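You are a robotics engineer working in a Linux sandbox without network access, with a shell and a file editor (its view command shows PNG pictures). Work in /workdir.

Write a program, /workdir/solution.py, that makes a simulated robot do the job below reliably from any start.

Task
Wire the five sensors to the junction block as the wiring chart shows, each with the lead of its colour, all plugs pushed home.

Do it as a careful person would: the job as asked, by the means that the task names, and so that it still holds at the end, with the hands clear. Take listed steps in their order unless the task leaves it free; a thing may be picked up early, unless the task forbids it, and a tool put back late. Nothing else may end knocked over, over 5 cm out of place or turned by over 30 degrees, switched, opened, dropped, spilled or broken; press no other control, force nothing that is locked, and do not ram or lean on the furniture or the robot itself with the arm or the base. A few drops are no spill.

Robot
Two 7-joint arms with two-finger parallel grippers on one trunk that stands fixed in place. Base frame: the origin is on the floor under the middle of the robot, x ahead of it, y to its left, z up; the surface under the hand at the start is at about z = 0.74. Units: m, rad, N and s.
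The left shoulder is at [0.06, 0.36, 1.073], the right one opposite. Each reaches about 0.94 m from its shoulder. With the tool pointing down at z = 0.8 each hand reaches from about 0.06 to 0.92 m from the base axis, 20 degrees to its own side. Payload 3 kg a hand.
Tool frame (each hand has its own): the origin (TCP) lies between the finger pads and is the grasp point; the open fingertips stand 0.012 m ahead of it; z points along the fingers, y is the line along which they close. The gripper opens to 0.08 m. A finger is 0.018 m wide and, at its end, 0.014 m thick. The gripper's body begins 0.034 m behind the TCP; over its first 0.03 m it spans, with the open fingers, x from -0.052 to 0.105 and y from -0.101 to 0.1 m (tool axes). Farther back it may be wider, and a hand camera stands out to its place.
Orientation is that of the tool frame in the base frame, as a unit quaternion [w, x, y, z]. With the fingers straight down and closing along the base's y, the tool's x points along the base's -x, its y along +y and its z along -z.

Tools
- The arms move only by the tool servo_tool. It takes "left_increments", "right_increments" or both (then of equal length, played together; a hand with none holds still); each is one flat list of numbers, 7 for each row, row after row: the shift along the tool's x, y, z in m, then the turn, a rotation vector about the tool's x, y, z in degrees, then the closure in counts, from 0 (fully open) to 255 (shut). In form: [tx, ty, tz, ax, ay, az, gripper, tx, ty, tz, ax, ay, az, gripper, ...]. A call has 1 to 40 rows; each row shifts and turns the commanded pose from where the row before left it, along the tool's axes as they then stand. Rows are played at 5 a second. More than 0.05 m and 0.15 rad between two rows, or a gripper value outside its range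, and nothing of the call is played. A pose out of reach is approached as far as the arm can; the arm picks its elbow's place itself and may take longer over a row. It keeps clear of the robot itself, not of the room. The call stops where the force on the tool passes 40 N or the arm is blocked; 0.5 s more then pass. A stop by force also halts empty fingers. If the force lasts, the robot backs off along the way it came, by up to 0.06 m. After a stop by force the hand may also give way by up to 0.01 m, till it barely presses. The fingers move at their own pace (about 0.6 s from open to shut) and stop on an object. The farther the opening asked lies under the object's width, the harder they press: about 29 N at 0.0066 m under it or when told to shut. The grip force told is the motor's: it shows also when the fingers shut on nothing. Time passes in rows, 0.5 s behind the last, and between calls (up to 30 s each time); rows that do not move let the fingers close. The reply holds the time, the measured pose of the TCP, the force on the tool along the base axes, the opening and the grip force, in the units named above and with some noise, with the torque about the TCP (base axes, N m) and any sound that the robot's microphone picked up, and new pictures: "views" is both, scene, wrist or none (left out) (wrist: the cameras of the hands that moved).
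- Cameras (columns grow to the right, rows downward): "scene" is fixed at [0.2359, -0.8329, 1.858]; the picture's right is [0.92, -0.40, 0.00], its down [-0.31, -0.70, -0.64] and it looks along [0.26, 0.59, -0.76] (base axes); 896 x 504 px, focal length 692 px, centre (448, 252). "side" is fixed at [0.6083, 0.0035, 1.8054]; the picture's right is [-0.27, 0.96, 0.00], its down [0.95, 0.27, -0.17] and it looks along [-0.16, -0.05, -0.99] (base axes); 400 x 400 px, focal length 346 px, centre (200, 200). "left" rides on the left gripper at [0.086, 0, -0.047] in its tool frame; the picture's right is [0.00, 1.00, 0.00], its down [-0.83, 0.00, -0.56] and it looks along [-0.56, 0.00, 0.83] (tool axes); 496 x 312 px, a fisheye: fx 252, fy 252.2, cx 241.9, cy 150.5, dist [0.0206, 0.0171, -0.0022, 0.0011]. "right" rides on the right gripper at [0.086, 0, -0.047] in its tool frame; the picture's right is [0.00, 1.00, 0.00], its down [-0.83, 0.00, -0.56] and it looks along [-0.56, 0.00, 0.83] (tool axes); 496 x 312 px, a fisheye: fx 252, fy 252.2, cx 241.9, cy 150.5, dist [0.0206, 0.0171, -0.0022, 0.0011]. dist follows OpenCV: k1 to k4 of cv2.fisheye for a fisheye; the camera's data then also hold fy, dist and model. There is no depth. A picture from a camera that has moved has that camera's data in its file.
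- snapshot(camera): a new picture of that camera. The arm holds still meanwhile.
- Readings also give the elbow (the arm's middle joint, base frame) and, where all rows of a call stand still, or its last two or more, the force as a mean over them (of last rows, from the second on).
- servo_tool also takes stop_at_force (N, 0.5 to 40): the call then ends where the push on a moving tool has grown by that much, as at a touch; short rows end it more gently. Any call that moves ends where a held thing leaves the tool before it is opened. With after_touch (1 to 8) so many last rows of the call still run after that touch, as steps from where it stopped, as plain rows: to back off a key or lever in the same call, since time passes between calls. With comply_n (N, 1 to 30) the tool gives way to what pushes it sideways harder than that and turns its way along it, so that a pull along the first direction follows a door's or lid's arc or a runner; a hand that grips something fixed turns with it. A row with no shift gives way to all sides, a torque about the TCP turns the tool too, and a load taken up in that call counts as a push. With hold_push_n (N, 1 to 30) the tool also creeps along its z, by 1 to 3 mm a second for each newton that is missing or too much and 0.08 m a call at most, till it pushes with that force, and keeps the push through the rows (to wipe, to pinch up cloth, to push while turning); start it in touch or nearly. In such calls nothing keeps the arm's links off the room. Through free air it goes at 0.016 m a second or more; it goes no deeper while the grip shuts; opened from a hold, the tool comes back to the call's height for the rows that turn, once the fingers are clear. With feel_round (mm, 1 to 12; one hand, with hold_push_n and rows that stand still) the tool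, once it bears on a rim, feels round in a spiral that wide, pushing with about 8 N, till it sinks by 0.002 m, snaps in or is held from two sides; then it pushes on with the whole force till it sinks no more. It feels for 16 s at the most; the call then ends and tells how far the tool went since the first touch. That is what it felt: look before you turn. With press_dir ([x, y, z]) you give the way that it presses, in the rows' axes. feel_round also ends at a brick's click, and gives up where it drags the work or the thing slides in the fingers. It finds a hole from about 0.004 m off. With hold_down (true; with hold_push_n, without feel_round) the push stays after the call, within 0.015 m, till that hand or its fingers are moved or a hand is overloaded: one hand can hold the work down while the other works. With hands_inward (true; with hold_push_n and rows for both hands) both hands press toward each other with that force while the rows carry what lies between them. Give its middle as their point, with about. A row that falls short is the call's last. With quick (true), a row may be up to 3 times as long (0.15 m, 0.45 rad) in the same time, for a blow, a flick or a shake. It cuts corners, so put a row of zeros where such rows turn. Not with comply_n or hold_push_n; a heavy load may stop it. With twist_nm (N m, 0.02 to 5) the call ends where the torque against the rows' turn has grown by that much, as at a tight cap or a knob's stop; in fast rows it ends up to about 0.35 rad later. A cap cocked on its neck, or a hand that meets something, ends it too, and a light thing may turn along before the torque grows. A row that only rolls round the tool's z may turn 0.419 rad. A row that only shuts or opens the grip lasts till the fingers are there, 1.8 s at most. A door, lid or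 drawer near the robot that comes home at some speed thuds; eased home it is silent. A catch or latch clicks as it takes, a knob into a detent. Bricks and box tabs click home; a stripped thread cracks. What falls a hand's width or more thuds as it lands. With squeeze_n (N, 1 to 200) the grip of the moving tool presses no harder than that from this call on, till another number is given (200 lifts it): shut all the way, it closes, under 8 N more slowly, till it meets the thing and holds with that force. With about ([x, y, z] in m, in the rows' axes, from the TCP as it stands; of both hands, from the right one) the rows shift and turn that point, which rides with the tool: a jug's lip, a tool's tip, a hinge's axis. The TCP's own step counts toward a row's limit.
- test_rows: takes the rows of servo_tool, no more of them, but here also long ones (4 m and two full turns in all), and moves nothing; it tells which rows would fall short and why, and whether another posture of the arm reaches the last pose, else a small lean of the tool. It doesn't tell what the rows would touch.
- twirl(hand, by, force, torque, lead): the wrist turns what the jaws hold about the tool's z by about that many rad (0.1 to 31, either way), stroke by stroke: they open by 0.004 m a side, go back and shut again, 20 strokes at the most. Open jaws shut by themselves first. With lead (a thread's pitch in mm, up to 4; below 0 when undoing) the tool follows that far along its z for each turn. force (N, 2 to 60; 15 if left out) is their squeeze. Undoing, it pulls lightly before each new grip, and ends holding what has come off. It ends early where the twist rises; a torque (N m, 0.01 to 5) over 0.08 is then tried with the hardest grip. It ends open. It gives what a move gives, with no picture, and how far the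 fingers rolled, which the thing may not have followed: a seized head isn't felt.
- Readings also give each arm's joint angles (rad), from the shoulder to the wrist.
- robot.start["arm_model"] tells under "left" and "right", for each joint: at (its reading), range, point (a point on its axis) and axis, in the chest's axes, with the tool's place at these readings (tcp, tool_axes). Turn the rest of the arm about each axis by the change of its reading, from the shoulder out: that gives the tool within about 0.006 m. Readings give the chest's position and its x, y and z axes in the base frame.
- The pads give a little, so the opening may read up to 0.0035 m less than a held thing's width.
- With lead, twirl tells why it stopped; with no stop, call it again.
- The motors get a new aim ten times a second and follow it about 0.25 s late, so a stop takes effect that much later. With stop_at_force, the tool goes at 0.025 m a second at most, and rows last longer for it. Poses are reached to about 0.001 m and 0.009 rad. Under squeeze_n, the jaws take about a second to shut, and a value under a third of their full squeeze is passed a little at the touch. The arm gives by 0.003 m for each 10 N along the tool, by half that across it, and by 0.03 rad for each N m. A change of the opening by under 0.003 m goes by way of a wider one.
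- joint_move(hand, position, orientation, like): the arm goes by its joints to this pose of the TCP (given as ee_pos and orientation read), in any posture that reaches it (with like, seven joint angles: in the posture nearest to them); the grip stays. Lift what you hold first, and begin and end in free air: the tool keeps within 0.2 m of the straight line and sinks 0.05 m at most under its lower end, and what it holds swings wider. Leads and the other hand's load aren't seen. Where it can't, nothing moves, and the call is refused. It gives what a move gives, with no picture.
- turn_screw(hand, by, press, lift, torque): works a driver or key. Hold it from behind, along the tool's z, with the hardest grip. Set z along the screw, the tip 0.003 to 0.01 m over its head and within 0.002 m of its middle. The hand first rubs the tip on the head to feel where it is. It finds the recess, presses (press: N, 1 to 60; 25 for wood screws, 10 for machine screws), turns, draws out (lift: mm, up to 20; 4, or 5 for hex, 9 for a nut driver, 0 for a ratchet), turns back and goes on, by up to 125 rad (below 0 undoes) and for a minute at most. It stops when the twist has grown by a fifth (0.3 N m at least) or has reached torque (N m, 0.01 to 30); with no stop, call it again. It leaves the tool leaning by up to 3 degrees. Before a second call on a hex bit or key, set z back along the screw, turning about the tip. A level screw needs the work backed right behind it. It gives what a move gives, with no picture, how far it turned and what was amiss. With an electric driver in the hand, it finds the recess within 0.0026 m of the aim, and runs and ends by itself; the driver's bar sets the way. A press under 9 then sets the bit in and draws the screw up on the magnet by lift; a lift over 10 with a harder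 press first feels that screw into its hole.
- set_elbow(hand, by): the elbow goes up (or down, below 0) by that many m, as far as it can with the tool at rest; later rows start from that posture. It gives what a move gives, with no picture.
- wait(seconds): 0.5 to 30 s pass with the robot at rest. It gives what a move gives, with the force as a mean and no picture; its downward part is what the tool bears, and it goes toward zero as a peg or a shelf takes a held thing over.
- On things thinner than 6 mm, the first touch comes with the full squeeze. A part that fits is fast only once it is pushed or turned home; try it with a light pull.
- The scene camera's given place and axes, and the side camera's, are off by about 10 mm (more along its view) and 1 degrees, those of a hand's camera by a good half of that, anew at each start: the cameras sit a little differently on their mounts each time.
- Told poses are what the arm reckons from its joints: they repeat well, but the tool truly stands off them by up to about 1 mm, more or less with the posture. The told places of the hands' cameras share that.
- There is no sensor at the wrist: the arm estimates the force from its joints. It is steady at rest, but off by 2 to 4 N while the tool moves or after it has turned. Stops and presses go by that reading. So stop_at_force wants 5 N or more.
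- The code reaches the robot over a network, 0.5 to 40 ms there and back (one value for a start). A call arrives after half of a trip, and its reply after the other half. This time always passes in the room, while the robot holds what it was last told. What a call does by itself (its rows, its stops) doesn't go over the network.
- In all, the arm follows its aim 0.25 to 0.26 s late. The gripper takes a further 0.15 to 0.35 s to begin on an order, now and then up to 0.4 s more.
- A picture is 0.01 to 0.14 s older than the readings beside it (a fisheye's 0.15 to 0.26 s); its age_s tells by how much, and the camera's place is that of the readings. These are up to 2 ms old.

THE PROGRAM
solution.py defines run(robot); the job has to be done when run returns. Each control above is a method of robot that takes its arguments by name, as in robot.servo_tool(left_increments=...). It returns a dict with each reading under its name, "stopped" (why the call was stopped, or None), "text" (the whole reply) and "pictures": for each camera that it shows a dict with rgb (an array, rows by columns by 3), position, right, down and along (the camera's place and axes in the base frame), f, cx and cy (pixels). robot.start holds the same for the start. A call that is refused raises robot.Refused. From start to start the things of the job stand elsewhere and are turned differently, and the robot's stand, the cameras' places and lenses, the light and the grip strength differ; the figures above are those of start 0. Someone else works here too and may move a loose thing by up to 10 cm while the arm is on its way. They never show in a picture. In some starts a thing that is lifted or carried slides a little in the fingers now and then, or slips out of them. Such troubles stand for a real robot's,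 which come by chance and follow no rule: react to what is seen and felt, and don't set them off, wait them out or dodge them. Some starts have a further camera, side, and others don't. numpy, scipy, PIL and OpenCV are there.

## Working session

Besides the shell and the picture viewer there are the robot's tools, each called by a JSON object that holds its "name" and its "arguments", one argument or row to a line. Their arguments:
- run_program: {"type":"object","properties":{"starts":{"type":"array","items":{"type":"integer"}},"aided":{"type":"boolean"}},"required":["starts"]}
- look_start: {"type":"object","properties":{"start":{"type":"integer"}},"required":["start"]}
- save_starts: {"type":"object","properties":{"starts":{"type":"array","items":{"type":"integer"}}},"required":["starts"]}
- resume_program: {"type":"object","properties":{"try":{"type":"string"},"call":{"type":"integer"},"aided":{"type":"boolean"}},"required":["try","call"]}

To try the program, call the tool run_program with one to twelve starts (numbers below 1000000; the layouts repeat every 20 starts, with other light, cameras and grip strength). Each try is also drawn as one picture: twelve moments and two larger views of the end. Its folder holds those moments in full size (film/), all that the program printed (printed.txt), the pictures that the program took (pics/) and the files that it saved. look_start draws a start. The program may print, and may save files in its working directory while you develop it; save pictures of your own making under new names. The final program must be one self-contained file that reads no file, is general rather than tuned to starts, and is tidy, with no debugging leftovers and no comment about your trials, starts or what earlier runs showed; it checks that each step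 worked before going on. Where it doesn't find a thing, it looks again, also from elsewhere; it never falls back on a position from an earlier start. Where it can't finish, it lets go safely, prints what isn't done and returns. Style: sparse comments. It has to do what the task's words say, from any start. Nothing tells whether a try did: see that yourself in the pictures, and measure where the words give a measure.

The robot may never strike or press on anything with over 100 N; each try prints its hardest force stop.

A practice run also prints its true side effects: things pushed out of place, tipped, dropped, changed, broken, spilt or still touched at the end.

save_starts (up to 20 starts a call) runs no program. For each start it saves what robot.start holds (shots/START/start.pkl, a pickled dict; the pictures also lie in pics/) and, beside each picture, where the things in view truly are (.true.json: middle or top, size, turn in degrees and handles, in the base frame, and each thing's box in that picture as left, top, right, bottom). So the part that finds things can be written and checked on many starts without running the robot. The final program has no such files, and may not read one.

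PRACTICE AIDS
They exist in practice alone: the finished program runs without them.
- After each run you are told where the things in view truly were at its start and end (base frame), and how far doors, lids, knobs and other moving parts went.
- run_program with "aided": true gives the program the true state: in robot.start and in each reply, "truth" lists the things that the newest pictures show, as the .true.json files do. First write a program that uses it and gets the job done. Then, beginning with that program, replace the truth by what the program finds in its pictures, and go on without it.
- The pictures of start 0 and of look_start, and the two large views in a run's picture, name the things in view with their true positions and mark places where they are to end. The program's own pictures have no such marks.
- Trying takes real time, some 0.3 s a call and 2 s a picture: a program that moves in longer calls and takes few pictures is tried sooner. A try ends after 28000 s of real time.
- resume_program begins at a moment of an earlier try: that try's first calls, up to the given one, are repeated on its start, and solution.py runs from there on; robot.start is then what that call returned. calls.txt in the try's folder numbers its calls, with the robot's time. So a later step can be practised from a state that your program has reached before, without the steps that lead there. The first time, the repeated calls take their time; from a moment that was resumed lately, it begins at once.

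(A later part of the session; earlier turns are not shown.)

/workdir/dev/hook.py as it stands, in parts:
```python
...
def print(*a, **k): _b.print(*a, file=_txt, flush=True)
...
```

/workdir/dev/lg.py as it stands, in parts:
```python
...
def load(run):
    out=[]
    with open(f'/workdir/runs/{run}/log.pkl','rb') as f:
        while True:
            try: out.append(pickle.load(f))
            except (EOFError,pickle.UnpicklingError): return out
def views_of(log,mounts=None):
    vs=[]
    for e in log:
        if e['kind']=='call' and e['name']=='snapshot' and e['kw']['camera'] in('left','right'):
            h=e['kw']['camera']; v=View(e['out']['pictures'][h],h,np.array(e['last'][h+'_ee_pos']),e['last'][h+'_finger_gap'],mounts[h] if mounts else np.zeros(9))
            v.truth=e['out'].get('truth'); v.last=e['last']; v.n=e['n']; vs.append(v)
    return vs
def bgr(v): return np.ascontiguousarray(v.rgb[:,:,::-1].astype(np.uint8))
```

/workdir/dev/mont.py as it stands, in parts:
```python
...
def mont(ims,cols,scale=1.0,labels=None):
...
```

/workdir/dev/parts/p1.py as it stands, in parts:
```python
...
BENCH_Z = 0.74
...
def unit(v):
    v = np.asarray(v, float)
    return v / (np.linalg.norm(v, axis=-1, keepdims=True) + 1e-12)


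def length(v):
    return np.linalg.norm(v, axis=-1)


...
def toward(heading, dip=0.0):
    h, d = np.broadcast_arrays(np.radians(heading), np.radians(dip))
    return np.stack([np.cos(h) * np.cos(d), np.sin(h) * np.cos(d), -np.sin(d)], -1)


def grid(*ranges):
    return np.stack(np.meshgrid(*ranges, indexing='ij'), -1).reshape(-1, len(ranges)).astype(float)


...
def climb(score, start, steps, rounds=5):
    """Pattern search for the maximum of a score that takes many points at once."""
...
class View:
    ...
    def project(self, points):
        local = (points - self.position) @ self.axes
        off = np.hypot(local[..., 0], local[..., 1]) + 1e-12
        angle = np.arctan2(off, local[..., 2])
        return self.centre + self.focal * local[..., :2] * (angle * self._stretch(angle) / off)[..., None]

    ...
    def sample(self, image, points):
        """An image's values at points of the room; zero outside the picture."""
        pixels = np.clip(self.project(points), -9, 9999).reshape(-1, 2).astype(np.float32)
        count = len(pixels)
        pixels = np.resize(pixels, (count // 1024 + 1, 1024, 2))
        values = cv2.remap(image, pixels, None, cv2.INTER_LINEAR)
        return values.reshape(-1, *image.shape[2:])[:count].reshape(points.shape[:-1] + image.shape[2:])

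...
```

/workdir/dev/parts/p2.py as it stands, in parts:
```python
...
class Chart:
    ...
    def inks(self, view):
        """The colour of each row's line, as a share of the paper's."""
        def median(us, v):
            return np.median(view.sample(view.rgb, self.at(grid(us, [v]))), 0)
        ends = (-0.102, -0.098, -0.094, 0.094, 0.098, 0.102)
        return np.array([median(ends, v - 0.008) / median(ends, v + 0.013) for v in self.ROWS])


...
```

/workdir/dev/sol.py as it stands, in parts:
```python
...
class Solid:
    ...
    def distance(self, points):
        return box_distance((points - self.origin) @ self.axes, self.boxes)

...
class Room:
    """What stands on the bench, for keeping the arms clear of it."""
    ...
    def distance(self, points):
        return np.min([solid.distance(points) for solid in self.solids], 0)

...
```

```bash
cd /workdir && cat dev/parts/p4.py dev/parts/p5.py dev/exp1.py dev/hook.py dev/lg.py dev/build.py
```

```text
# ---------------------------------------------------------------- arms

class Arm:
    def __init__(self, robot, hand, reading):
        self.robot, self.hand, self.reading = robot, hand, reading
        self.side = 1 if hand == 'left' else -1
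        model = robot.start['arm_model'][hand]
        chest, turn = np.array(robot.start['chest position']), np.array(robot.start['chest axes'])
        self.zero, self.limits = np.array(model['at']), np.array(model['range']).T
        self.pivots = np.array(model['point'] + [model['tcp']]) @ turn + chest
        self.hinges = unit(np.array(model['axis']) @ turn)
        self.tool = (np.array(model['tool_axes']) @ turn).T
        self.mount = np.zeros(9)
        self.closure = 0
        self.aim = None

    def read(self, name):
        return np.array(self.reading[f'{self.hand}_{name}'], float)

    @property
    def gap(self):
        return float(self.read('finger_gap'))

    @property
    def pose(self):
        position = self.read('ee_pos') + self.mount[6:]
        angles = angles_of(Rotation.from_quat(np.roll(self.read('orientation'), -1)).as_matrix())
        wound = 180 + bearing(position - self.pivots[0]) + self.side * np.degrees(self.read('joint angles')[6])
        return np.r_[position, wound + wrap(angles[0] - wound), angles[1:]]

    def unwound(self, poses):
        """The same poses, with headings counted so that they lie in the wrist's range."""
        poses = np.array(poses, float)
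        middle = 180 + bearing(poses[..., :3] - self.pivots[0]) + self.side * np.degrees(self.limits[:, 6].mean())
        poses[..., 3] = middle + wrap(poses[..., 3] - middle)
        return poses

    def chain(self, joints):
        """Points on the joints' axes (the TCP last), those axes, and the tool's axes."""
        turn = np.broadcast_to(np.eye(3), (len(joints), 3, 3))
        points, hinges = [np.tile(self.pivots[0], (len(joints), 1))], []
        for i in range(7):
            hinges.append(turn @ self.hinges[i])
            turn = turn @ spin(self.hinges[i], joints[:, i] - self.zero[i])
            points.append(points[-1] + turn @ (self.pivots[i + 1] - self.pivots[i]))
        return np.stack(points, 1), np.stack(hinges, 1), turn @ self.tool

    def postures(self, poses):
        """Elbow-up joint angles for poses, and their room to the limits (below 0: out of reach)."""
        poses = np.atleast_2d(poses)
        goal = axes_of(poses)
        reach = poses[:, :3] - 0.2 * goal[:, :, 2] - self.pivots[0]
        joints = np.tile([0, 0.3, 0, 2.0, 0, 0.9, 0.0], (len(poses), 1))
        joints[:, 0] = -self.side * np.radians(bearing(reach))
        joints[:, 6] = self.side * np.radians(poses[:, 3] - 180 - bearing(reach))
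        low, high = self.limits
        for turn in range(45):
            joints = np.clip(joints, low, high)
            points, hinges, axes = self.chain(joints)
            error = np.c_[poses[:, :3] - points[:, 7],
                          0.3 * Rotation.from_matrix(goal @ axes.transpose(0, 2, 1)).as_rotvec()]
            slopes = np.concatenate([np.cross(hinges, points[:, 7:] - points[:, :7]), 0.3 * hinges], 2)
            ease = 0.5 * (np.maximum(low + 0.4 - joints, 0) - np.maximum(joints - high + 0.4, 0))
            ease[:, 2] -= 0.03 * joints[:, 2]
            ease *= turn < 38
            rest = error - np.einsum('nij,ni->nj', slopes, ease)
            pull = np.linalg.solve(slopes.transpose(0, 2, 1) @ slopes + 3e-4 * np.eye(6), rest[..., None])
            change = (slopes @ pull)[..., 0] + ease
            joints = joints + change / np.maximum(1, np.abs(change).max(1, keepdims=True) / 0.3)
        room = np.minimum(np.minimum(joints - low, high - joints).min(1), joints[:, 3] - 0.65)
        return joints, np.where(length(error) < 0.002, room, -1.0)

    def rows(self, poses):
        poses = np.asarray(poses)
        axes = axes_of(poses)
        shifts = np.einsum('nji,nj->ni', axes[:-1], np.diff(poses[:, :3], axis=0))
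        turns = Rotation.from_matrix(axes[:-1].transpose(0, 2, 1) @ axes[1:]).as_rotvec(degrees=True)
        return np.c_[shifts, turns, np.full(len(shifts), self.closure)]

    def play(self, rows, **options):
        """Play rows; returns why they were stopped, if they were."""
        for first in range(0, len(rows), 40):
            increments = {f'{self.hand}_increments': np.ravel(rows[first:first + 40]).tolist()}
            self.reading.update(self.robot.servo_tool(**increments, **options))
            if self.reading['stopped'] or 'short' in self.reading['text']:
                self.aim = None
                return self.reading['stopped'] or 'the arm fell short'
        return None

    def commanded(self):
        return self.pose if self.aim is None else self.aim

    def move(self, *poses, speed=0.2, rest=0, **options):
        """Go through poses, easing in and out; returns why the move was stopped, if it was."""
        path = np.array([self.commanded(), *poses], float)
        legs = np.diff(path, axis=0)
        marks = np.r_[0, np.cumsum(np.maximum(length(legs[:, :3]) / (0.2 * speed),
                                              (length(legs[:, 3:]) + 0.3 * np.abs(legs[:, 4])) / 8.0) + 1e-6)]
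        count = next(n for n in itertools.count(1) if pace(n).sum() >= marks[-1])
        ticks = np.r_[0, np.cumsum(pace(count)) / pace(count).sum(), [1] * rest] * marks[-1]
        rows = self.rows(np.stack([np.interp(ticks, marks, column) for column in path.T], 1))
        self.aim = path[-1]
        return self.play(rows, **options)

    def jaws(self, gap, rows=1):
        self.closure = int(np.clip(round(255 * (1 - gap / 0.08)), 0, 255))
        self.play([[0] * 6 + [self.closure]] * rows)

    def look(self):
        picture = self.robot.snapshot(camera=self.hand)['pictures'][self.hand]
        return View(picture, self.hand, self.read('ee_pos'), self.gap, self.mount)


def pace(count):
    """Relative lengths of so many rows, short at both ends."""
    rows = np.arange(count) + 0.5
    return np.minimum(np.minimum(rows, count - rows) / 2.0, 1.0)


def viewpoint(target, distance, angles):
    """Poses whose hand camera has the target a little above the middle of its picture."""
    sight = CAMERA_AXES @ [0, -0.08, 1.0]
    return pose_with(CAMERA_AT + np.multiply.outer(distance, sight), target, angles)


# ---------------------------------------------------------------- room

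class Solid:
    def __init__(self, origin, axes, boxes):
        self.origin, self.axes, self.boxes = origin, axes, boxes

    def distance(self, points):
        return box_distance((points - self.origin) @ self.axes, self.boxes)

    def edges(self, step):
        """Points along the edges of the boxes' tops."""
        lines = []
        for low, high in self.boxes:
            ring = [[low[0], low[1], high[2]], [high[0], low[1], high[2]], high, [low[0], high[1], high[2]]]
            lines += [line(ring[i - 1], ring[i], step) for i in range(4)]
        return np.concatenate(lines) @ self.axes.T + self.origin


def line(start, end, step):
    return np.linspace(start, end, int(length(np.subtract(end, start)[:3]) / step) + 2)


def distance_to(poses, boxes, points):
    """For each pose, how near these boxes of the tool come to the points."""
    poses = np.atleast_2d(poses)
    span = length(corners(boxes)).max() + 0.06
    points = points[cKDTree(poses[:, :3]).query(points)[0] < span] if len(points) else points
    if not len(points):
        return np.full(len(poses), 0.06)
    parts = np.array_split(poses, len(poses) * len(points) // 100000 + 1)
    return np.concatenate([box_distance((points - p[:, None, :3]) @ axes_of(p), boxes).min(1, initial=0.06)
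                           for p in parts])


class Room:
    """What stands on the bench, for keeping the arms clear of it."""

    def __init__(self, block, rail, chart):
        def stand(fixture, boxes):
            return Solid(fixture.at([0, 0]), spin(UP, np.radians(fixture.place[2])), boxes)
        self.floor = block.floor
        sensors = [box((-0.022, 0.012), (y - 0.014, y + 0.014), (-0.1, 0)) for _, y in rail.layout]
        self.fixtures = [
            stand(block, [box((-0.050, 0.044), (-0.103, 0.103), (-0.1, 0)),
                          box((-0.019, 0.013), (-0.120, 0.120), (-0.1, -0.025))]),
            stand(rail, sensors + [box((-0.021, 0.011), (-0.152, 0.152), (-0.1, -0.028)),
                                   box((0.0, 0.028), (-0.150, 0.150), (-0.1, -0.050))])]
        card = np.stack([toward(chart.place[2] - 90), toward(chart.place[2], -chart.SLOPE),
                         toward(chart.place[2], -chart.SLOPE - 90)], 1)
        width, height = chart.SIZE
        self.card = Solid(chart.at([0, 0])[0], card, [box((-width / 2, width / 2), (0, height), (-0.2, 0))])
        self.solids = self.fixtures + [self.card, stand(rail, [box((0.33, 1), (-1, 1), (-1, 1))])]
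        self.edges = np.concatenate([s.edges(0.005) for s in self.fixtures] + [self.card.edges(0.012)])

    def distance(self, points):
        return np.min([solid.distance(points) for solid in self.solids], 0)

    def clearance(self, poses, boxes, bench=True):
        poses = np.atleast_2d(poses)
        points = corners(boxes) @ axes_of(poses).transpose(0, 2, 1) + poses[:, None, :3]
        nearest = np.minimum(self.distance(points).min(1), distance_to(poses, boxes, self.edges))
        return np.minimum(nearest, points[..., 2].min(1) - self.floor) if bench else nearest

    def ease(self, arm, poses):
        """Room to the joints' limits; below 0 out of reach, or where the wrist would touch something."""
        joints, room = arm.postures(poses)
        points, hinges, _ = arm.chain(joints)
        elbow, wrist, sideways = points[:, 3], points[:, 5], 0.055 * hinges[:, 5]
        links = np.stack([wrist + sideways, wrist - sideways, 0.7 * wrist + 0.3 * elbow, elbow], 1)
        free = np.minimum(self.distance(links), links[..., 2] - self.floor).min(1) - 0.06
        return np.minimum(room, 15 * free)


def run(robot):
    reading = dict(robot.start)
    L, R = Arm(robot, 'left', reading), Arm(robot, 'right', reading)
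    block, rail, chart = junction_block(), sensor_rail(), Chart()
    def shot(a, p):
        p = a.unwound(p); j, room = a.postures(p)
        st = a.move(p, rest=1); print(a.hand, p, a.pose - p, st, '\n    ', j[0], room, a.read('joint angles')); return a.look()
    L.move(np.array([0.42, 0.45, 1.08, 180, 0, 0]))
    v = shot(R, viewpoint(np.array([0.6, 0, 0.76]), 0.38, [180, 20, 0]))
    block.place, val = block.find(v); print(block.place, val)
    h = block.place[2] + 180
    poses = R.unwound(viewpoint(block.at([0.25, 0]) + 0.06 * UP, 0.38, grid([h], np.arange(-10, -31, -5), [0])))
    v = shot(R, poses[np.argmax(np.minimum(R.postures(poses)[1], 0.2))])
    rail.place, val = rail.find(v); print(rail.place, val)
    mid = (block.at([0, 0]) + rail.at([0, 0])) / 2
    print(chart.find(v, np.r_[rail.at([0.1, 0])[:2], rail.place[2]]), chart.place)
    room = Room(block, rail, chart)
    def view(a, target, dist, heading, pitch):
        off = grid((0, 0.03, 0.06, 0.1), np.arange(-60, 61, 15), np.arange(-40, 21, 10))
        poses = a.unwound(viewpoint(target, dist + off[:, 0], np.c_[off[:, 1:] + [heading, pitch], 0 * off[:, 0]]))
        cost = length(off / [0.05, 30, 20]) + 10 * np.maximum(0.25 - room.ease(a, poses), 0) + 300 * np.maximum(0.04 - room.clearance(poses, HAND + finger_boxes(0.08)), 0)
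        print(off[np.argmin(cost)], cost.min())
        return shot(a, poses[np.argmin(cost)])
    for a in (R, L):
        s = a.side
        view(a, block.at([0, 0]), 0.15, h, 20)
        view(a, rail.at([-0.02, 0]), 0.17, h, 10)
        view(a, mid - 0.02 * block.ahead, 0.24, h - s * 85, 0)
        view(a, mid, 0.3, h, -15)
        view(a, mid - 0.02 * block.ahead, 0.24, h + s * 75, -10)
        side = block.at([0.03, s * 0.27]) - 0.03 * UP
        view(a, side, 0.3, h + s * 80, 30)
        view(a, side, 0.27, h + s * 80, 0)
        view(a, side, 0.3, h, 5)
        a.move(np.array([0.42, s * 0.45, 1.08, 180, 0, 0]))


# ---- development recorder
import pickle as _pk
_log = open('log.pkl', 'wb')
_txt = open('out.txt', 'w')
import builtins as _b
def print(*a, **k): _b.print(*a, file=_txt, flush=True)
def note(kind, **kw):
    _pk.dump(dict(kind=kind, **kw), _log); _log.flush()
class _Rec:
    def __init__(s, r): s.r = r; s.start = r.start; s.Refused = r.Refused; s.n = 0; s.last = {}; s.truth = None; s.pic = 0
    def __getattr__(s, name):
        f = getattr(s.r, name)
        def g(**kw):
            out = f(**kw); s.n += 1
            if 'time' in out: s.last = {k: v for k, v in out.items() if k not in ('pictures', 'truth', 'text')}
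            if out.get('truth'): s.truth = out['truth']
            extra = [l for l in out['text'].split('\n') if not l.startswith(('left', 'right', 'chest', 'time', 'taken'))]
            if extra: print('   [%d t=%.0f]' % (s.n, s.last.get('time', 0)), ' | '.join(extra)[:170])
            note('call', n=s.n, name=name, kw={k: (len(v) // 7 if k.endswith('increments') else v) for k, v in kw.items()}, out={k: v for k, v in out.items() if k != 'text'}, extra=extra, last=s.last)
            return out
        return g
_run = run
def run(robot):
    global REC
    np.set_printoptions(suppress=True, precision=4, linewidth=200)
    note('start', start={k: v for k, v in robot.start.items() if k != 'pictures'})
    REC = _Rec(robot)
    _run(REC)
import pickle,sys,glob,numpy as np,cv2
sys.path.insert(0,'/workdir/dev')
from mont import mont
import sol
from sol import *
np.set_printoptions(suppress=True, precision=4, linewidth=200)
def load(run):
    out=[]
    with open(f'/workdir/runs/{run}/log.pkl','rb') as f:
        while True:
            try: out.append(pickle.load(f))
            except (EOFError,pickle.UnpicklingError): return out
def views_of(log,mounts=None):
    vs=[]
    for e in log:
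        if e['kind']=='call' and e['name']=='snapshot' and e['kw']['camera'] in('left','right'):
            h=e['kw']['camera']; v=View(e['out']['pictures'][h],h,np.array(e['last'][h+'_ee_pos']),e['last'][h+'_finger_gap'],mounts[h] if mounts else np.zeros(9))
            v.truth=e['out'].get('truth'); v.last=e['last']; v.n=e['n']; vs.append(v)
    return vs
def bgr(v): return np.ascontiguousarray(v.rgb[:,:,::-1].astype(np.uint8))
import sys,glob
src=''.join(open(f).read() for f in sorted(glob.glob('/workdir/dev/parts/p*.py')))
open('/workdir/dev/sol.py','w').write(src)
for a in sys.argv[1:]: src+=open('/workdir/dev/'+a).read()
open('/workdir/solution.py','w').write(src)
compile(src,'s','exec')
```

View /workdir/start0/pics/000_scene.png

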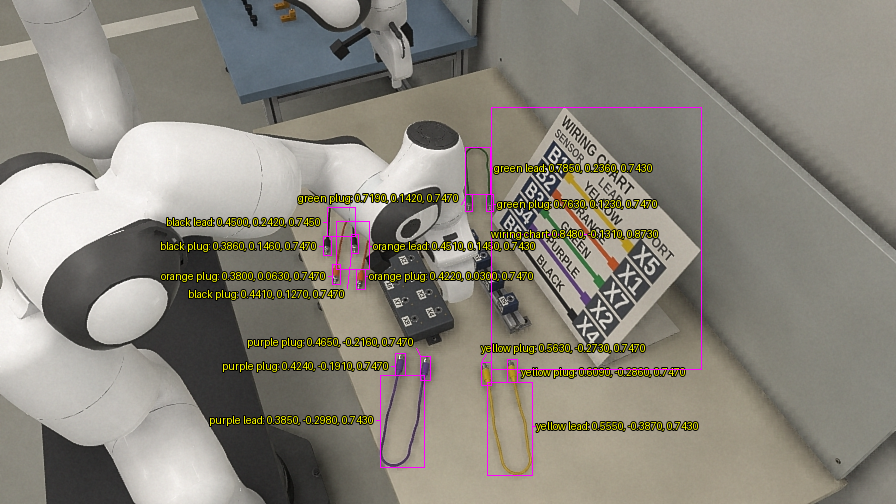

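```bash
cd /workdir/dev && cat mont.py && cat > /tmp/a.py <<'E'
from lg import *
log=load('007_start11'); mounts,block,rail,chart=pickle.load(open('/workdir/runs/007_start11/cal.pkl','rb'))
vs=views_of(log,mounts)
cv2.imwrite('/workdir/v/a.png',mont([bgr(vs[i]) for i in (7,8,9,15,16,17)],3,1.0))
print(vs[8].truth)
print(log[0]['start'].keys())
E
PYTHONPATH=. python3 /tmp/a.py
```

```text
import sys,cv2,numpy as np,os
def mont(ims,cols,scale=1.0,labels=None):
    ims=[cv2.resize(i,None,fx=scale,fy=scale,interpolation=cv2.INTER_CUBIC if scale>1 else cv2.INTER_AREA) for i in ims]
    h=max(i.shape[0] for i in ims); w=max(i.shape[1] for i in ims)
    rows=(len(ims)+cols-1)//cols
    o=np.zeros((rows*h,cols*w,3),np.uint8)
    for k,i in enumerate(ims):
        if i.ndim==2: i=cv2.cvtColor(i,cv2.COLOR_GRAY2BGR)
        i=i.copy()
        if labels: cv2.putText(i,str(labels[k]),(3,14),0,0.5,(255,0,255),1)
        o[k//cols*h:k//cols*h+i.shape[0],k%cols*w:k%cols*w+i.shape[1]]=i
    return o
if __name__=='__main__':
    out,cols,scale=sys.argv[1],int(sys.argv[2]),float(sys.argv[3])
    fs=sys.argv[4:]
    cv2.imwrite(out,mont([cv2.imread(f) for f in fs],cols,scale,[os.path.basename(f)[:-4] for f in fs]))Traceback (most recent call last):
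  File "/tmp/a.py", line 1, in <module>
    from lg import *
  File "/workdir/dev/lg.py", line 1, in <module>
    import pickle,sys,glob,numpy as np,cv2
ModuleNotFoundError: No module named 'cv2'
```

```bash
cd /workdir/dev && echo $PYTHONPATH; cp /tmp/a.py t.py; python3 t.py
```

```text
[{'name': 'yellow lead', 'centre': [0.661, -0.45, 0.743], 'corners': [[0.597, -0.383, 0.747], [0.68, -0.524, 0.742], [0.711, -0.505, 0.742], [0.639, -0.36, 0.747]], 'top_z': 0.747}, {'name': 'yellow plug', 'centre': [0.586, -0.363, 0.747], 'size': [0.014, 0.014, 0.05], 'yaw': -154.0, 'tilt': 90, 'foot_top_z': [0.74, 0.754]}, {'name': 'yellow plug', 'centre': [0.628, -0.34, 0.747], 'size': [0.014, 0.014, 0.05], 'yaw': 31.0, 'tilt': 90, 'foot_top_z': [0.74, 0.754]}, {'name': 'orange lead', 'centre': [0.438, 0.263, 0.743], 'corners': [[0.405, 0.325, 0.742], [0.435, 0.171, 0.747], [0.481, 0.182, 0.747], [0.443, 0.335, 0.742]], 'top_z': 0.747}, {'name': 'orange plug', 'centre': [0.44, 0.149, 0.747], 'size': [0.014, 0.014, 0.05], 'yaw': -172.0, 'tilt': 90, 'foot_top_z': [0.74, 0.754]}, {'name': 'orange plug', 'centre': [0.486, 0.16, 0.747], 'size': [0.014, 0.014, 0.05], 'yaw': 120.0, 'tilt': 91, 'foot_top_z': [0.74, 0.754]}, {'name': 'green lead', 'centre': [0.642, 0.252, 0.743], 'corners': [[0.594, 0.311, 0.742], [0.658, 0.161, 0.747], [0.702, 0.181, 0.747], [0.622, 0.325, 0.742]], 'top_z': 0.747}, {'name': 'green plug', 'centre': [0.668, 0.14, 0.747], 'size': [0.014, 0.014, 0.05], 'yaw': -159.0, 'tilt': 90, 'foot_top_z': [0.74, 0.754]}, {'name': 'green plug', 'centre': [0.711, 0.16, 0.747], 'size': [0.014, 0.014, 0.05], 'yaw': -169.0, 'tilt': 90, 'foot_top_z': [0.74, 0.754]}, {'name': 'purple lead', 'centre': [0.544, -0.365, 0.743], 'corners': [[0.52, -0.439, 0.742], [0.553, -0.442, 0.742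], [0.576, -0.277, 0.747], [0.528, -0.276, 0.747]], 'top_z': 0.747}, {'name': 'purple plug', 'centre': [0.528, -0.253, 0.747], 'size': [0.014, 0.014, 0.05], 'yaw': 177.0, 'tilt': 90, 'foot_top_z': [0.74, 0.754]}, {'name': 'purple plug', 'centre': [0.576, -0.254, 0.747], 'size': [0.014, 0.014, 0.05], 'yaw': -1.0, 'tilt': 90, 'foot_top_z': [0.74, 0.754]}, {'name': 'black lead', 'centre': [0.479, 0.134, 0.754], 'corners': [[0.416, 0.095, 0.745], [0.422, 0.071, 0.747], [0.55, 0.151, 0.762], [0.546, 0.154, 0.751]], 'top_z': 0.784}, {'name': 'black plug', 'centre': [0.433, 0.05, 0.747], 'size': [0.014, 0.014, 0.05], 'yaw': -155.0, 'tilt': 90, 'foot_top_z': [0.74, 0.754]}, {'name': 'black plug', 'centre': [0.475, 0.073, 0.747], 'size': [0.014, 0.014, 0.05], 'yaw': -152.0, 'tilt': 90, 'foot_top_z': [0.74, 0.754]}, {'name': 'wiring chart', 'centre': [0.92, -0.15, 0.873], 'size': [0.42, 0.193, 0.265], 'yaw': -80.0, 'tilt': 0, 'foot_top_z': [0.74, 1.005]}]
dict_keys(['stopped', 'text', 'time', 'left_ee_pos', 'left_orientation', 'left_force', 'left_wrist_torque', 'left_finger_gap', 'left_grip_force', 'left_joint angles', 'left_elbow', 'right_ee_pos', 'right_orientation', 'right_force', 'right_wrist_torque', 'right_finger_gap', 'right_grip_force', 'right_joint angles', 'right_elbow', 'chest position', 'chest axes', 'truth', 'arm_model'])
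```

View /workdir/v/a.png

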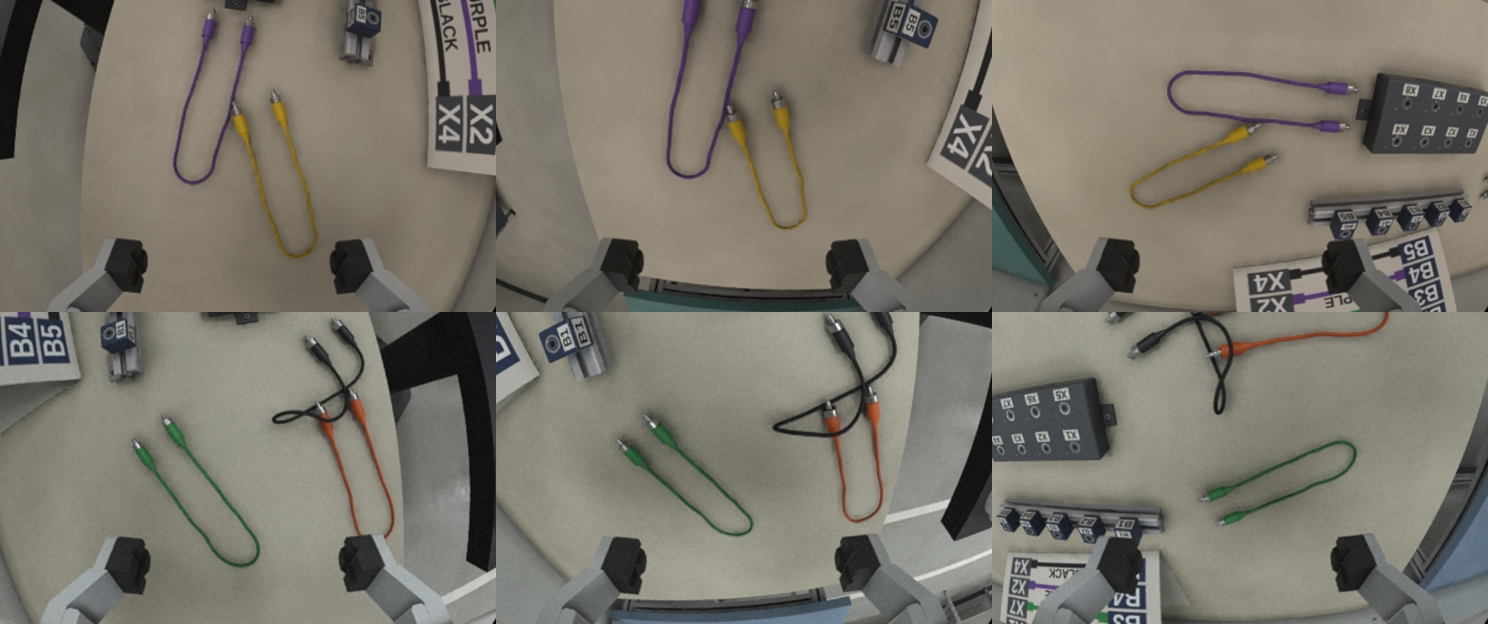

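```bash
cd /workdir && ls runs/005_start0 runs/005_start0/pics runs/004_start0/pics | tr '\n' ' '; F=$(ls runs/004_start0/pics/*right.png | head -12 | tail -9); cd dev; python3 mont.py ../v/a.png 3 1.0 $(for f in $F; do echo ../$f; done)
```

```text
runs/004_start0/pics: 052_right.json 052_right.png 054_right.json 054_right.png 056_right.json 056_right.png 058_right.json 058_right.png 059_left.json 059_left.png 062_left.json 062_left.png 063_side.json 063_side.png 066_left.json 066_left.png  runs/005_start0: calls.txt film film.png pics printed.txt shots.pkl solution.py  runs/005_start0/pics: 018_left.json 018_left.png 021_left.json 021_left.png 023_left.json 023_left.png 026_left.json 026_left.png 028_left.json 028_left.png 030_left.json 030_left.png 033_left.json 033_left.png 034_side.json 034_side.png 
```

View /workdir/v/a.png

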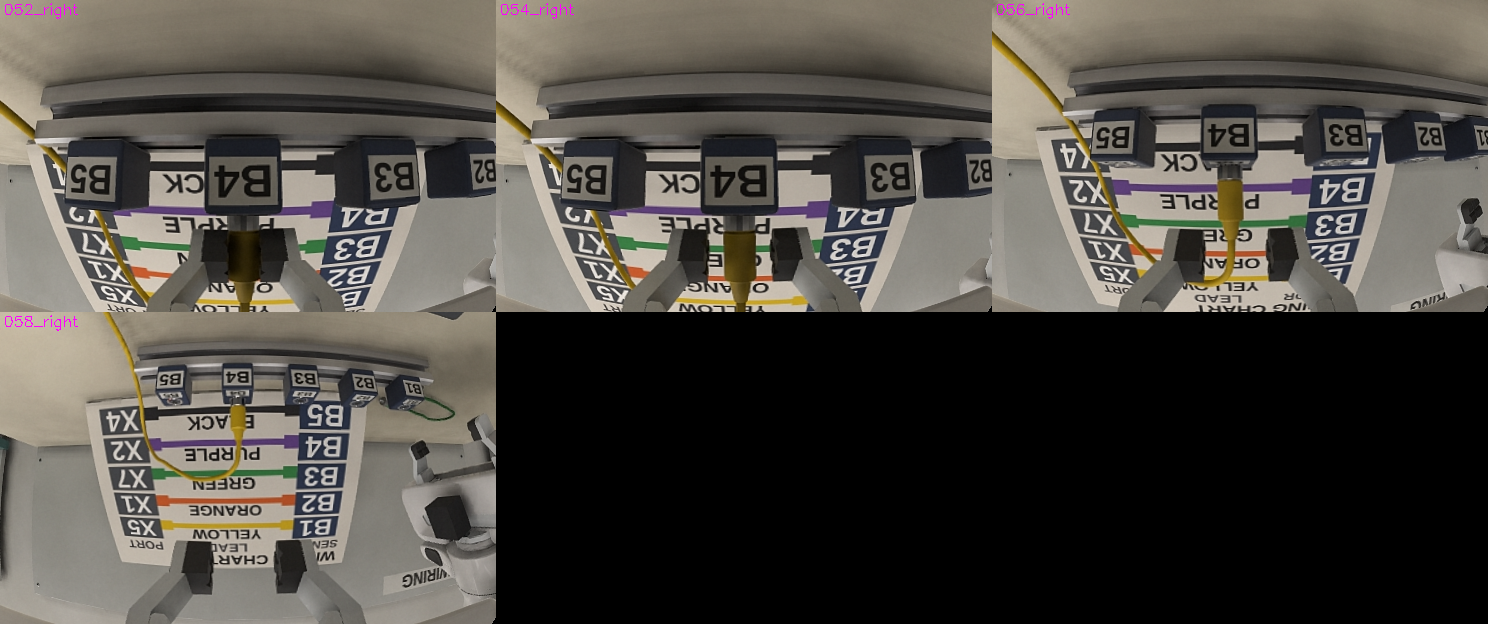

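```bash
cd /workdir/dev && cat > parts/p3.py <<'E'
# ---------------------------------------------------------------- leads

# A plug along its axis, from its middle: cone, coloured body, metal collar and pin.
TAIL, SHOULDER, COLLAR, SEAT, TIP = -0.025, -0.014, 0.0085, 0.016, 0.025
RADIUS, COLLAR_RADIUS, PIN_RADIUS, CABLE_RADIUS = 0.007, 0.0065, 0.0025, 0.002


def mirrored(rows):
    rows = np.array(rows, float)
    return np.r_[rows, rows * [1, -1, 1, 1, -1, 1]]


# Outline points: along, aside, toward the camera, the same as seen from the front, and the outward normal.
PAINTED = mirrored([(s, RADIUS, 0, 0, 1, 0) for s in np.linspace(-0.012, 0.007, 7)]
                   + [(s, np.interp(s, (TAIL, SHOULDER), (0.00275, 0.0045)), 0, 0, 1, 0)
                      for s in (-0.024, -0.021, -0.018)]
                   + [(COLLAR, RADIUS * np.sin(a), RADIUS * np.cos(a), 0, 0, 1) for a in (0.15, 0.5, 0.85)]
                   + [(SHOULDER, 0.006, 0, 0.0036, 0, -1)] * 2)
METAL = mirrored([(s, COLLAR_RADIUS, 0, 0, 1, 0) for s in (0.0105, 0.0125, 0.0145)]
                 + [(s, PIN_RADIUS, 0, 0, 1, 0) for s in (0.020, 0.022, 0.024)]
                 + [(SEAT, 0.0047, 0, -0.0045, 0, 1), (TIP, 0.001, 0, -0.002, 0, 1)] * 2)


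def chroma(rgb):
    return rgb @ np.float32([[0.707, 0.408], [-0.707, 0.408], [0, -0.816]]) / (rgb.mean(-1, keepdims=True) + 0.03)


def paint(view, inks):
    """Give a view one layer for each ink: how much of a pixel it fills, the shade, and what isn't hidden."""
    bench = grid(np.arange(0.42, 0.8, 0.02), np.arange(-0.56, 0.57, 0.02), [BENCH_Z])
    bench = view.sample(view.rgb, bench)[view.sample(view.clear, bench) > 0.9]
    rgb = view.rgb / np.median(bench if len(bench) > 20 else view.rgb.reshape(-1, 3), 0)
    shade = -np.log(rgb.mean(2) + 0.05)
    tint = chroma(cv2.GaussianBlur(rgb, (0, 0), 0.6))
    view.layers = []
    for ink in chroma(inks):
        if length(ink) < 0.25:
            fill = np.clip(shade, 0, 1.2) * np.clip((0.36 - length(tint)) / 0.14, 0, 1)
        else:
            along, across = tint @ ink / (ink @ ink), tint @ [-ink[1], ink[0]] / (ink @ ink)
            fill = np.clip(along / 0.8, 0, 1) * np.clip((0.3 * along + 0.06 - np.abs(across)) / 0.1, 0, 1)
        view.layers.append(np.dstack([fill, shade]).astype(np.float32))
    return view


def outline_score(views, colour, centres, axes, spread):
    """How well plugs with these middles and axes fit the edges in each view; `spread` is the slack in m."""
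    scores = []
    for view in views:
        sight = centres - view.position
        step = np.maximum(length(sight) * 1.1 / view.focal[0], spread)[:, None, None]
        sight = unit(sight)
        aside = unit(np.cross(axes, sight))
        near = np.cross(axes, aside)
        facing = -np.sign(np.sum(axes * sight, -1, keepdims=True))
        frame = np.stack([axes, aside, near, near * facing], 1)
        normals = np.stack([aside, np.cross(sight, aside)], 1)
        total = seen = 0
        for outline in (PAINTED, METAL):
            rim, out = centres[:, None] + outline[:, :4] @ frame, step * (outline[:, 4:] @ normals)
            edge = view.sample(view.layers[colour], rim - out) - view.sample(view.layers[colour], rim + out)
            clear = view.sample(view.clear, rim + out)
            edge = edge[..., 0] if outline is PAINTED else 0.5 * np.tanh(np.abs(edge[..., 1]) / 0.5)
            total, seen = total + (edge * clear).sum(1), seen + clear.sum(1)
        scores.append((total, seen))
    total, seen = np.sum(scores, 0)
    return total / np.maximum(seen, 0.6 * len(views) * (len(PAINTED) + len(METAL)))


def narrow(view, colour):
    """The parts of a layer that are no wider than a plug."""
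    size = int(0.024 * view.focal[0] / (view.position[2] - BENCH_Z - 0.03)) | 1
    return cv2.morphologyEx(view.layers[colour][..., 0], cv2.MORPH_TOPHAT, np.ones((size, size))) * view.clear


def over_bench(view, pixels, heights):
    """Points on the rays of those pixels that look down at the bench."""
    rays = view.rays(pixels)
    rays = rays[rays[:, 2] < -0.45]
    return view.position + rays[:, None] * ((heights - view.position[2]) / rays[:, 2:])[..., None]


class Plug:
    def __init__(self, centre, axis, score=1.0):
        self.centre, self.axis, self.score = centre, axis, score

    def at(self, along):
        return self.centre + np.multiply.outer(along, self.axis)


def fit_plug(views, colour, start, floor, spreads=(0.002, 0.0)):
    """Refine [x, y, z, heading, dip] of a loose plug."""
    for spread in spreads:
        def score(x):
            sunk = np.maximum(floor + RADIUS - 0.0005 - x[:, 2], 0)
            return outline_score(views, colour, x[:, :3], toward(x[:, 3], x[:, 4]), spread) - 30 * sunk
        size = max(spread, 0.0006)
        start, value = climb(score, start, np.array([1, 1, 1, 3000, 3000]) * size, 3)
    return Plug(start[:3], toward(*start[3:]), value)


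def find_plugs(views, colour, room):
    """Loose plugs of a colour, the clearest first."""
    spots = []
    for view in views:
        size = RADIUS * view.focal[0] / (view.position[2] - BENCH_Z)
        blobs = cv2.GaussianBlur(narrow(view, colour), (0, 0), 0.7 * size)
        peaks = (blobs >= cv2.dilate(blobs, np.ones((int(2 * size) | 1,) * 2))) & (blobs > 0.25)
        pixels = np.argwhere(peaks)[np.argsort(-blobs[peaks])[:40], ::-1]
        spots.append((blobs, over_bench(view, pixels, room.floor + np.arange(RADIUS, 0.1, 0.003))))
    points = np.concatenate([s[1] for s in spots])
    fill = np.sort([view.sample(blobs, points) for view, (blobs, _) in zip(views, spots)], 0)
    fill = (fill[-2] + fill.mean(0)) / 2 * (room.distance(points) > 0.003) - 0.5 * (points[..., 2] - room.floor)
    points, fill = points[np.arange(len(points)), fill.argmax(1)], fill.max(1, initial=0)
    plugs, tried = [], []
    for point in points[np.argsort(-fill)[:np.sum(fill > 0.2)]]:
        if len(tried) == 8 or any(length(point - other) < 0.008 for other in tried):
            continue
        tried.append(point)
        ways = grid(np.arange(0, 360, 10), (-20, 0, 20), (-0.004, 0, 0.003, 0.006))
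        axes = toward(ways[:, 0], ways[:, 1])
        starts = np.c_[point + ways[:, 2:] * axes, ways[:, :2]]
        rough = outline_score(views, colour, starts[:, :3], axes, 0.0025)
        back = axes @ axes[np.argmax(rough)] < 0
        plugs += [fit_plug(views, colour, starts[np.argmax(values)], room.floor) for values in (rough, rough * back)]
    plugs.sort(key=lambda plug: -plug.score)
    return [plug for i, plug in enumerate(plugs)
            if all(length(plug.at(-0.003) - other.at(-0.003)) > 0.012 for other in plugs[:i])]


def find_cable(views, colour, room):
    """Points of a lead that all views agree on."""
    found = []
    images = [narrow(view, colour) for view in views]
    for view, image in zip(views, images):
        smooth = cv2.GaussianBlur(image, (0, 0), 1.2)
        ridge = (smooth > 0.35) & (smooth >= np.minimum(*(cv2.dilate(smooth, np.ones(k)) for k in ((1, 3), (3, 1)))))
        points = over_bench(view, np.argwhere(ridge)[:, ::-1], room.floor + np.arange(CABLE_RADIUS, 0.15, 0.003))
        clear = np.array([v.sample(v.clear, points) > 0.9 for v in views])
        fill = np.where(clear, [v.sample(i, points) for v, i in zip(views, images)], 0.5).min(0) * (clear.sum(0) > 1)
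        fill = np.minimum(fill, 0.7) - 1.5 * (points[..., 2] - room.floor)
        found.append(points[np.arange(len(points)), fill.argmax(1)][fill.max(1) > 0.33])
    points = np.concatenate(found)
    points = points[room.distance(points) > 0.001]
    points = points[np.unique(np.round(points / 0.002), axis=0, return_index=True)[1]]
    return points[cKDTree(points).query_ball_point(points, 0.007, return_length=True) > 4]


E
python3 build.py && cat > t.py <<'E'
from lg import *
import time
ims=[]
for run in ('007_start5','007_start7','007_start11','007_start19'):
    log=load(run); mounts,block,rail,chart=pickle.load(open(f'/workdir/runs/{run}/cal.pkl','rb'))
    vs=views_of(log,mounts); inks=chart.inks(vs[1]); room=Room(block,rail,chart)
    names=['yellow','orange','green','purple','black']
    for idx,cols in (((7,8,9),(0,3)),((15,16,17),(1,2,4))):
        V=[paint(vs[i],inks) for i in idx]
        im=bgr(V[0]); im=cv2.resize(im,None,fx=1.5,fy=1.5)
        for c in range(5):
            t=time.time(); P=find_plugs(V,c,room); t=time.time()-t
            T=np.array([x['centre'] for x in V[0].truth if x['name']==names[c]+' plug'])
            s=''
            for p in P[:3]:
                d=p.centre-T[np.argmin(length(T-p.centre))]
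                s+=' | %.2f %s dip %.0f'%(p.score,np.round(d*1000,1) if length(d)<0.02 else 'none',-np.degrees(np.arcsin(p.axis[2])))
            t2=time.time();C=find_cable(V,c,room);t2=time.time()-t2
            if P: print(run[4:],names[c],'%.1fs %.1fs'%(t,t2),len(C),s)
            for q in C:
                h=q[2]-0.74
                cv2.circle(im,tuple((V[0].project(q)*1.5+0.25).round().astype(int)),1,(255,255,255) if h<0.009 else (255,255,0) if h<0.025 else (0,0,255),-1)
        ims.append(im)
cv2.imwrite('../v/a.png',mont([ims[i] for i in (1,3,5,7)],2,1))
E
python3 t.py
```

```text
start5 yellow 0.7s 0.0s 458  | 0.43 [-0.6 -1.7  0.5] dip -2 | 0.42 [-0.5 -1.6  1. ] dip 1 | 0.16 none dip -10
start5 purple 0.7s 0.0s 435  | 0.48 [ 0.4 -1.1  0.5] dip 1 | 0.48 [ 0.4 -1.2  0.7] dip -2 | 0.37 none dip 9
start5 black 0.8s 0.2s 740  | 0.45 none dip 9 | 0.38 none dip -47 | 0.31 none dip -20
start5 orange 0.7s 0.0s 403  | 0.48 [-0.5  0.8  0.6] dip -5 | 0.46 [-0.4  1.   0.5] dip 0 | 0.19 none dip -4
start5 green 0.7s 0.0s 429  | 0.47 [0.  0.9 0.5] dip 0 | 0.47 [0.6 0.2 0.5] dip -2 | 0.22 none dip 13
start5 black 0.8s 0.1s 1064  | 0.60 [0.2 0.7 0.5] dip 4 | 0.58 [0.6 0.2 0.5] dip -1 | 0.28 none dip -2
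start7 yellow 0.7s 0.0s 446  | 0.41 [ 0.5 -1.7 -0.6] dip -1 | 0.41 [ 0.7 -2.  -0.6] dip 1 | 0.15 none dip -10
start7 purple 0.7s 0.0s 450  | 0.47 [ 0.4 -1.8 -0.6] dip -1 | 0.46 [-0.5 -1.6 -0.6] dip -0 | 0.17 none dip -15
start7 black 0.8s 0.1s 314  | 0.27 none dip 19 | 0.25 none dip -26 | 0.24 none dip 4
start7 orange 0.7s 0.0s 480  | 0.47 [-0.5  1.1 -0.6] dip -3 | 0.46 [ 0.6  1.4 -0.5] dip -1 | 0.17 none dip -7
start7 green 0.5s 0.0s 490  | 0.46 [-0.8  1.1 -0.8] dip -3 | 0.44 [-0.   1.8 -0.1] dip -3 | 0.22 none dip 7
start7 purple 0.4s 0.0s 0  | 0.40 none dip 10 | 0.32 none dip 3 | 0.30 none dip -27
start7 black 0.7s 0.1s 1018  | 0.53 none dip -4 | 0.50 [ 0.6  0.6 -0.6] dip -2 | 0.47 [-0.2  1.4 -0.6] dip -1
start11 yellow 0.8s 0.0s 437  | 0.42 [ 0.5 -1.1 -0. ] dip -2 | 0.40 [ 1.1 -1.2 -0. ] dip 0 | 0.14 none dip -4
start11 purple 0.9s 0.0s 425  | 0.50 [ 0.5 -1.2 -0.1] dip -1 | 0.50 [ 0.4 -1.3 -0. ] dip -2 | 0.41 none dip -0
start11 black 0.7s 0.1s 454  | 0.49 none dip -11 | 0.41 none dip -24 | 0.33 none dip -21
start11 orange 0.5s 0.0s 387  | 0.41 [-0.9  4.9 -0. ] dip 18 | 0.39 [0.5 1.6 0.1] dip -1 | 0.21 none dip -15
start11 green 0.3s 0.0s 448  | 0.41 [ 0.2  1.8 -0.1] dip -5 | 0.41 [-0.4  1.6 -0.1] dip -6 | 0.15 none dip -10
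start11 black 0.7s 0.1s 1349  | 0.45 [ 0.3  0.8 -0.1] dip -6 | 0.36 [2.8 5.3 3.5] dip 0 | 0.31 none dip 13
start19 yellow 0.7s 0.0s 463  | 0.49 [ 0.4  0.5 -0.7] dip -3 | 0.48 [ 0.9  0.  -0.8] dip 1 | 0.19 none dip -3
start19 purple 0.8s 0.0s 428  | 0.49 [-0.4 -0.4 -0.8] dip -1 | 0.47 [ 0.  -0.4 -0.8] dip 0 | 0.37 none dip 7
start19 black 0.7s 0.1s 634  | 0.44 none dip -7 | 0.43 none dip -17 | 0.39 none dip -48
start19 orange 0.4s 0.0s 355  | 0.40 [-1.7  1.2 -0.9] dip 0 | 0.36 [-1.5  1.6 -0.9] dip 2 | 0.25 none dip -13
start19 green 0.2s 0.0s 474  | 0.39 [-0.5  4.3 -0.8] dip 21 | 0.38 [-0.1  2.6 -0.9] dip 5
start19 black 0.8s 0.1s 1291  | 0.40 [-0.2  1.2 -0.9] dip -4 | 0.40 [-0.8  1.8 -0.9] dip -5 | 0.28 none dip 19
```

```bash
cd /workdir/dev && cat >> lg.py <<'E'
def crop(v,p,half=28,k=5,layer=None,draw=True):
    c=v.project(p.centre); M=np.array([[k,0,half*k-k*c[0]],[0,k,half*k-k*c[1]]])
    src=bgr(v) if layer is None else cv2.cvtColor(np.clip(v.layers[layer][...,0]*200,0,255).astype(np.uint8),cv2.COLOR_GRAY2BGR)
    im=cv2.warpAffine(src,M,(int(2*half*k),)*2,flags=cv2.INTER_CUBIC)
    if draw:
        s=unit(p.centre-v.position); a=unit(np.cross(p.axis,s)); n=np.cross(p.axis,a); F=np.stack([p.axis,a,n,-n*np.sign(p.axis@s)])
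        for o,col in ((sol.PAINTED,(255,0,255)),(sol.METAL,(255,255,0))):
            for q in v.project(p.centre+o[:,:4]@F): cv2.circle(im,tuple(np.round(M@np.r_[q,1]).astype(int)),1,col,-1)
    return im
NAMES=['yellow','orange','green','purple','black']
E
cat > t2.py <<'E'
from lg import *
ims=[];lab=[]
for run,idx,c,ks in (('007_start5',(7,8,9),3,(0,2)),('007_start7',(15,16,17),4,(0,1)),('007_start11',(7,8,9),4,(0,)),('007_start19',(15,16,17),2,(0,)),('007_start11',(15,16,17),1,(0,)),('007_start11',(15,16,17),4,(1,))):
    log=load(run); mounts,block,rail,chart=pickle.load(open(f'/workdir/runs/{run}/cal.pkl','rb'))
    vs=views_of(log,mounts); inks=chart.inks(vs[1]); room=Room(block,rail,chart)
    V=[paint(vs[i],inks) for i in idx]; P=find_plugs(V,c,room)
    for k in ks:
        ims+=[crop(v,P[k],32,3) for v in V]+[crop(V[1],P[k],32,3,c,False)]; lab+=['%.2f'%P[k].score,'','','']
cv2.imwrite('../v/b.png',mont(ims,8,1,lab))
E
python3 t2.py
```

```text
(no output)
```

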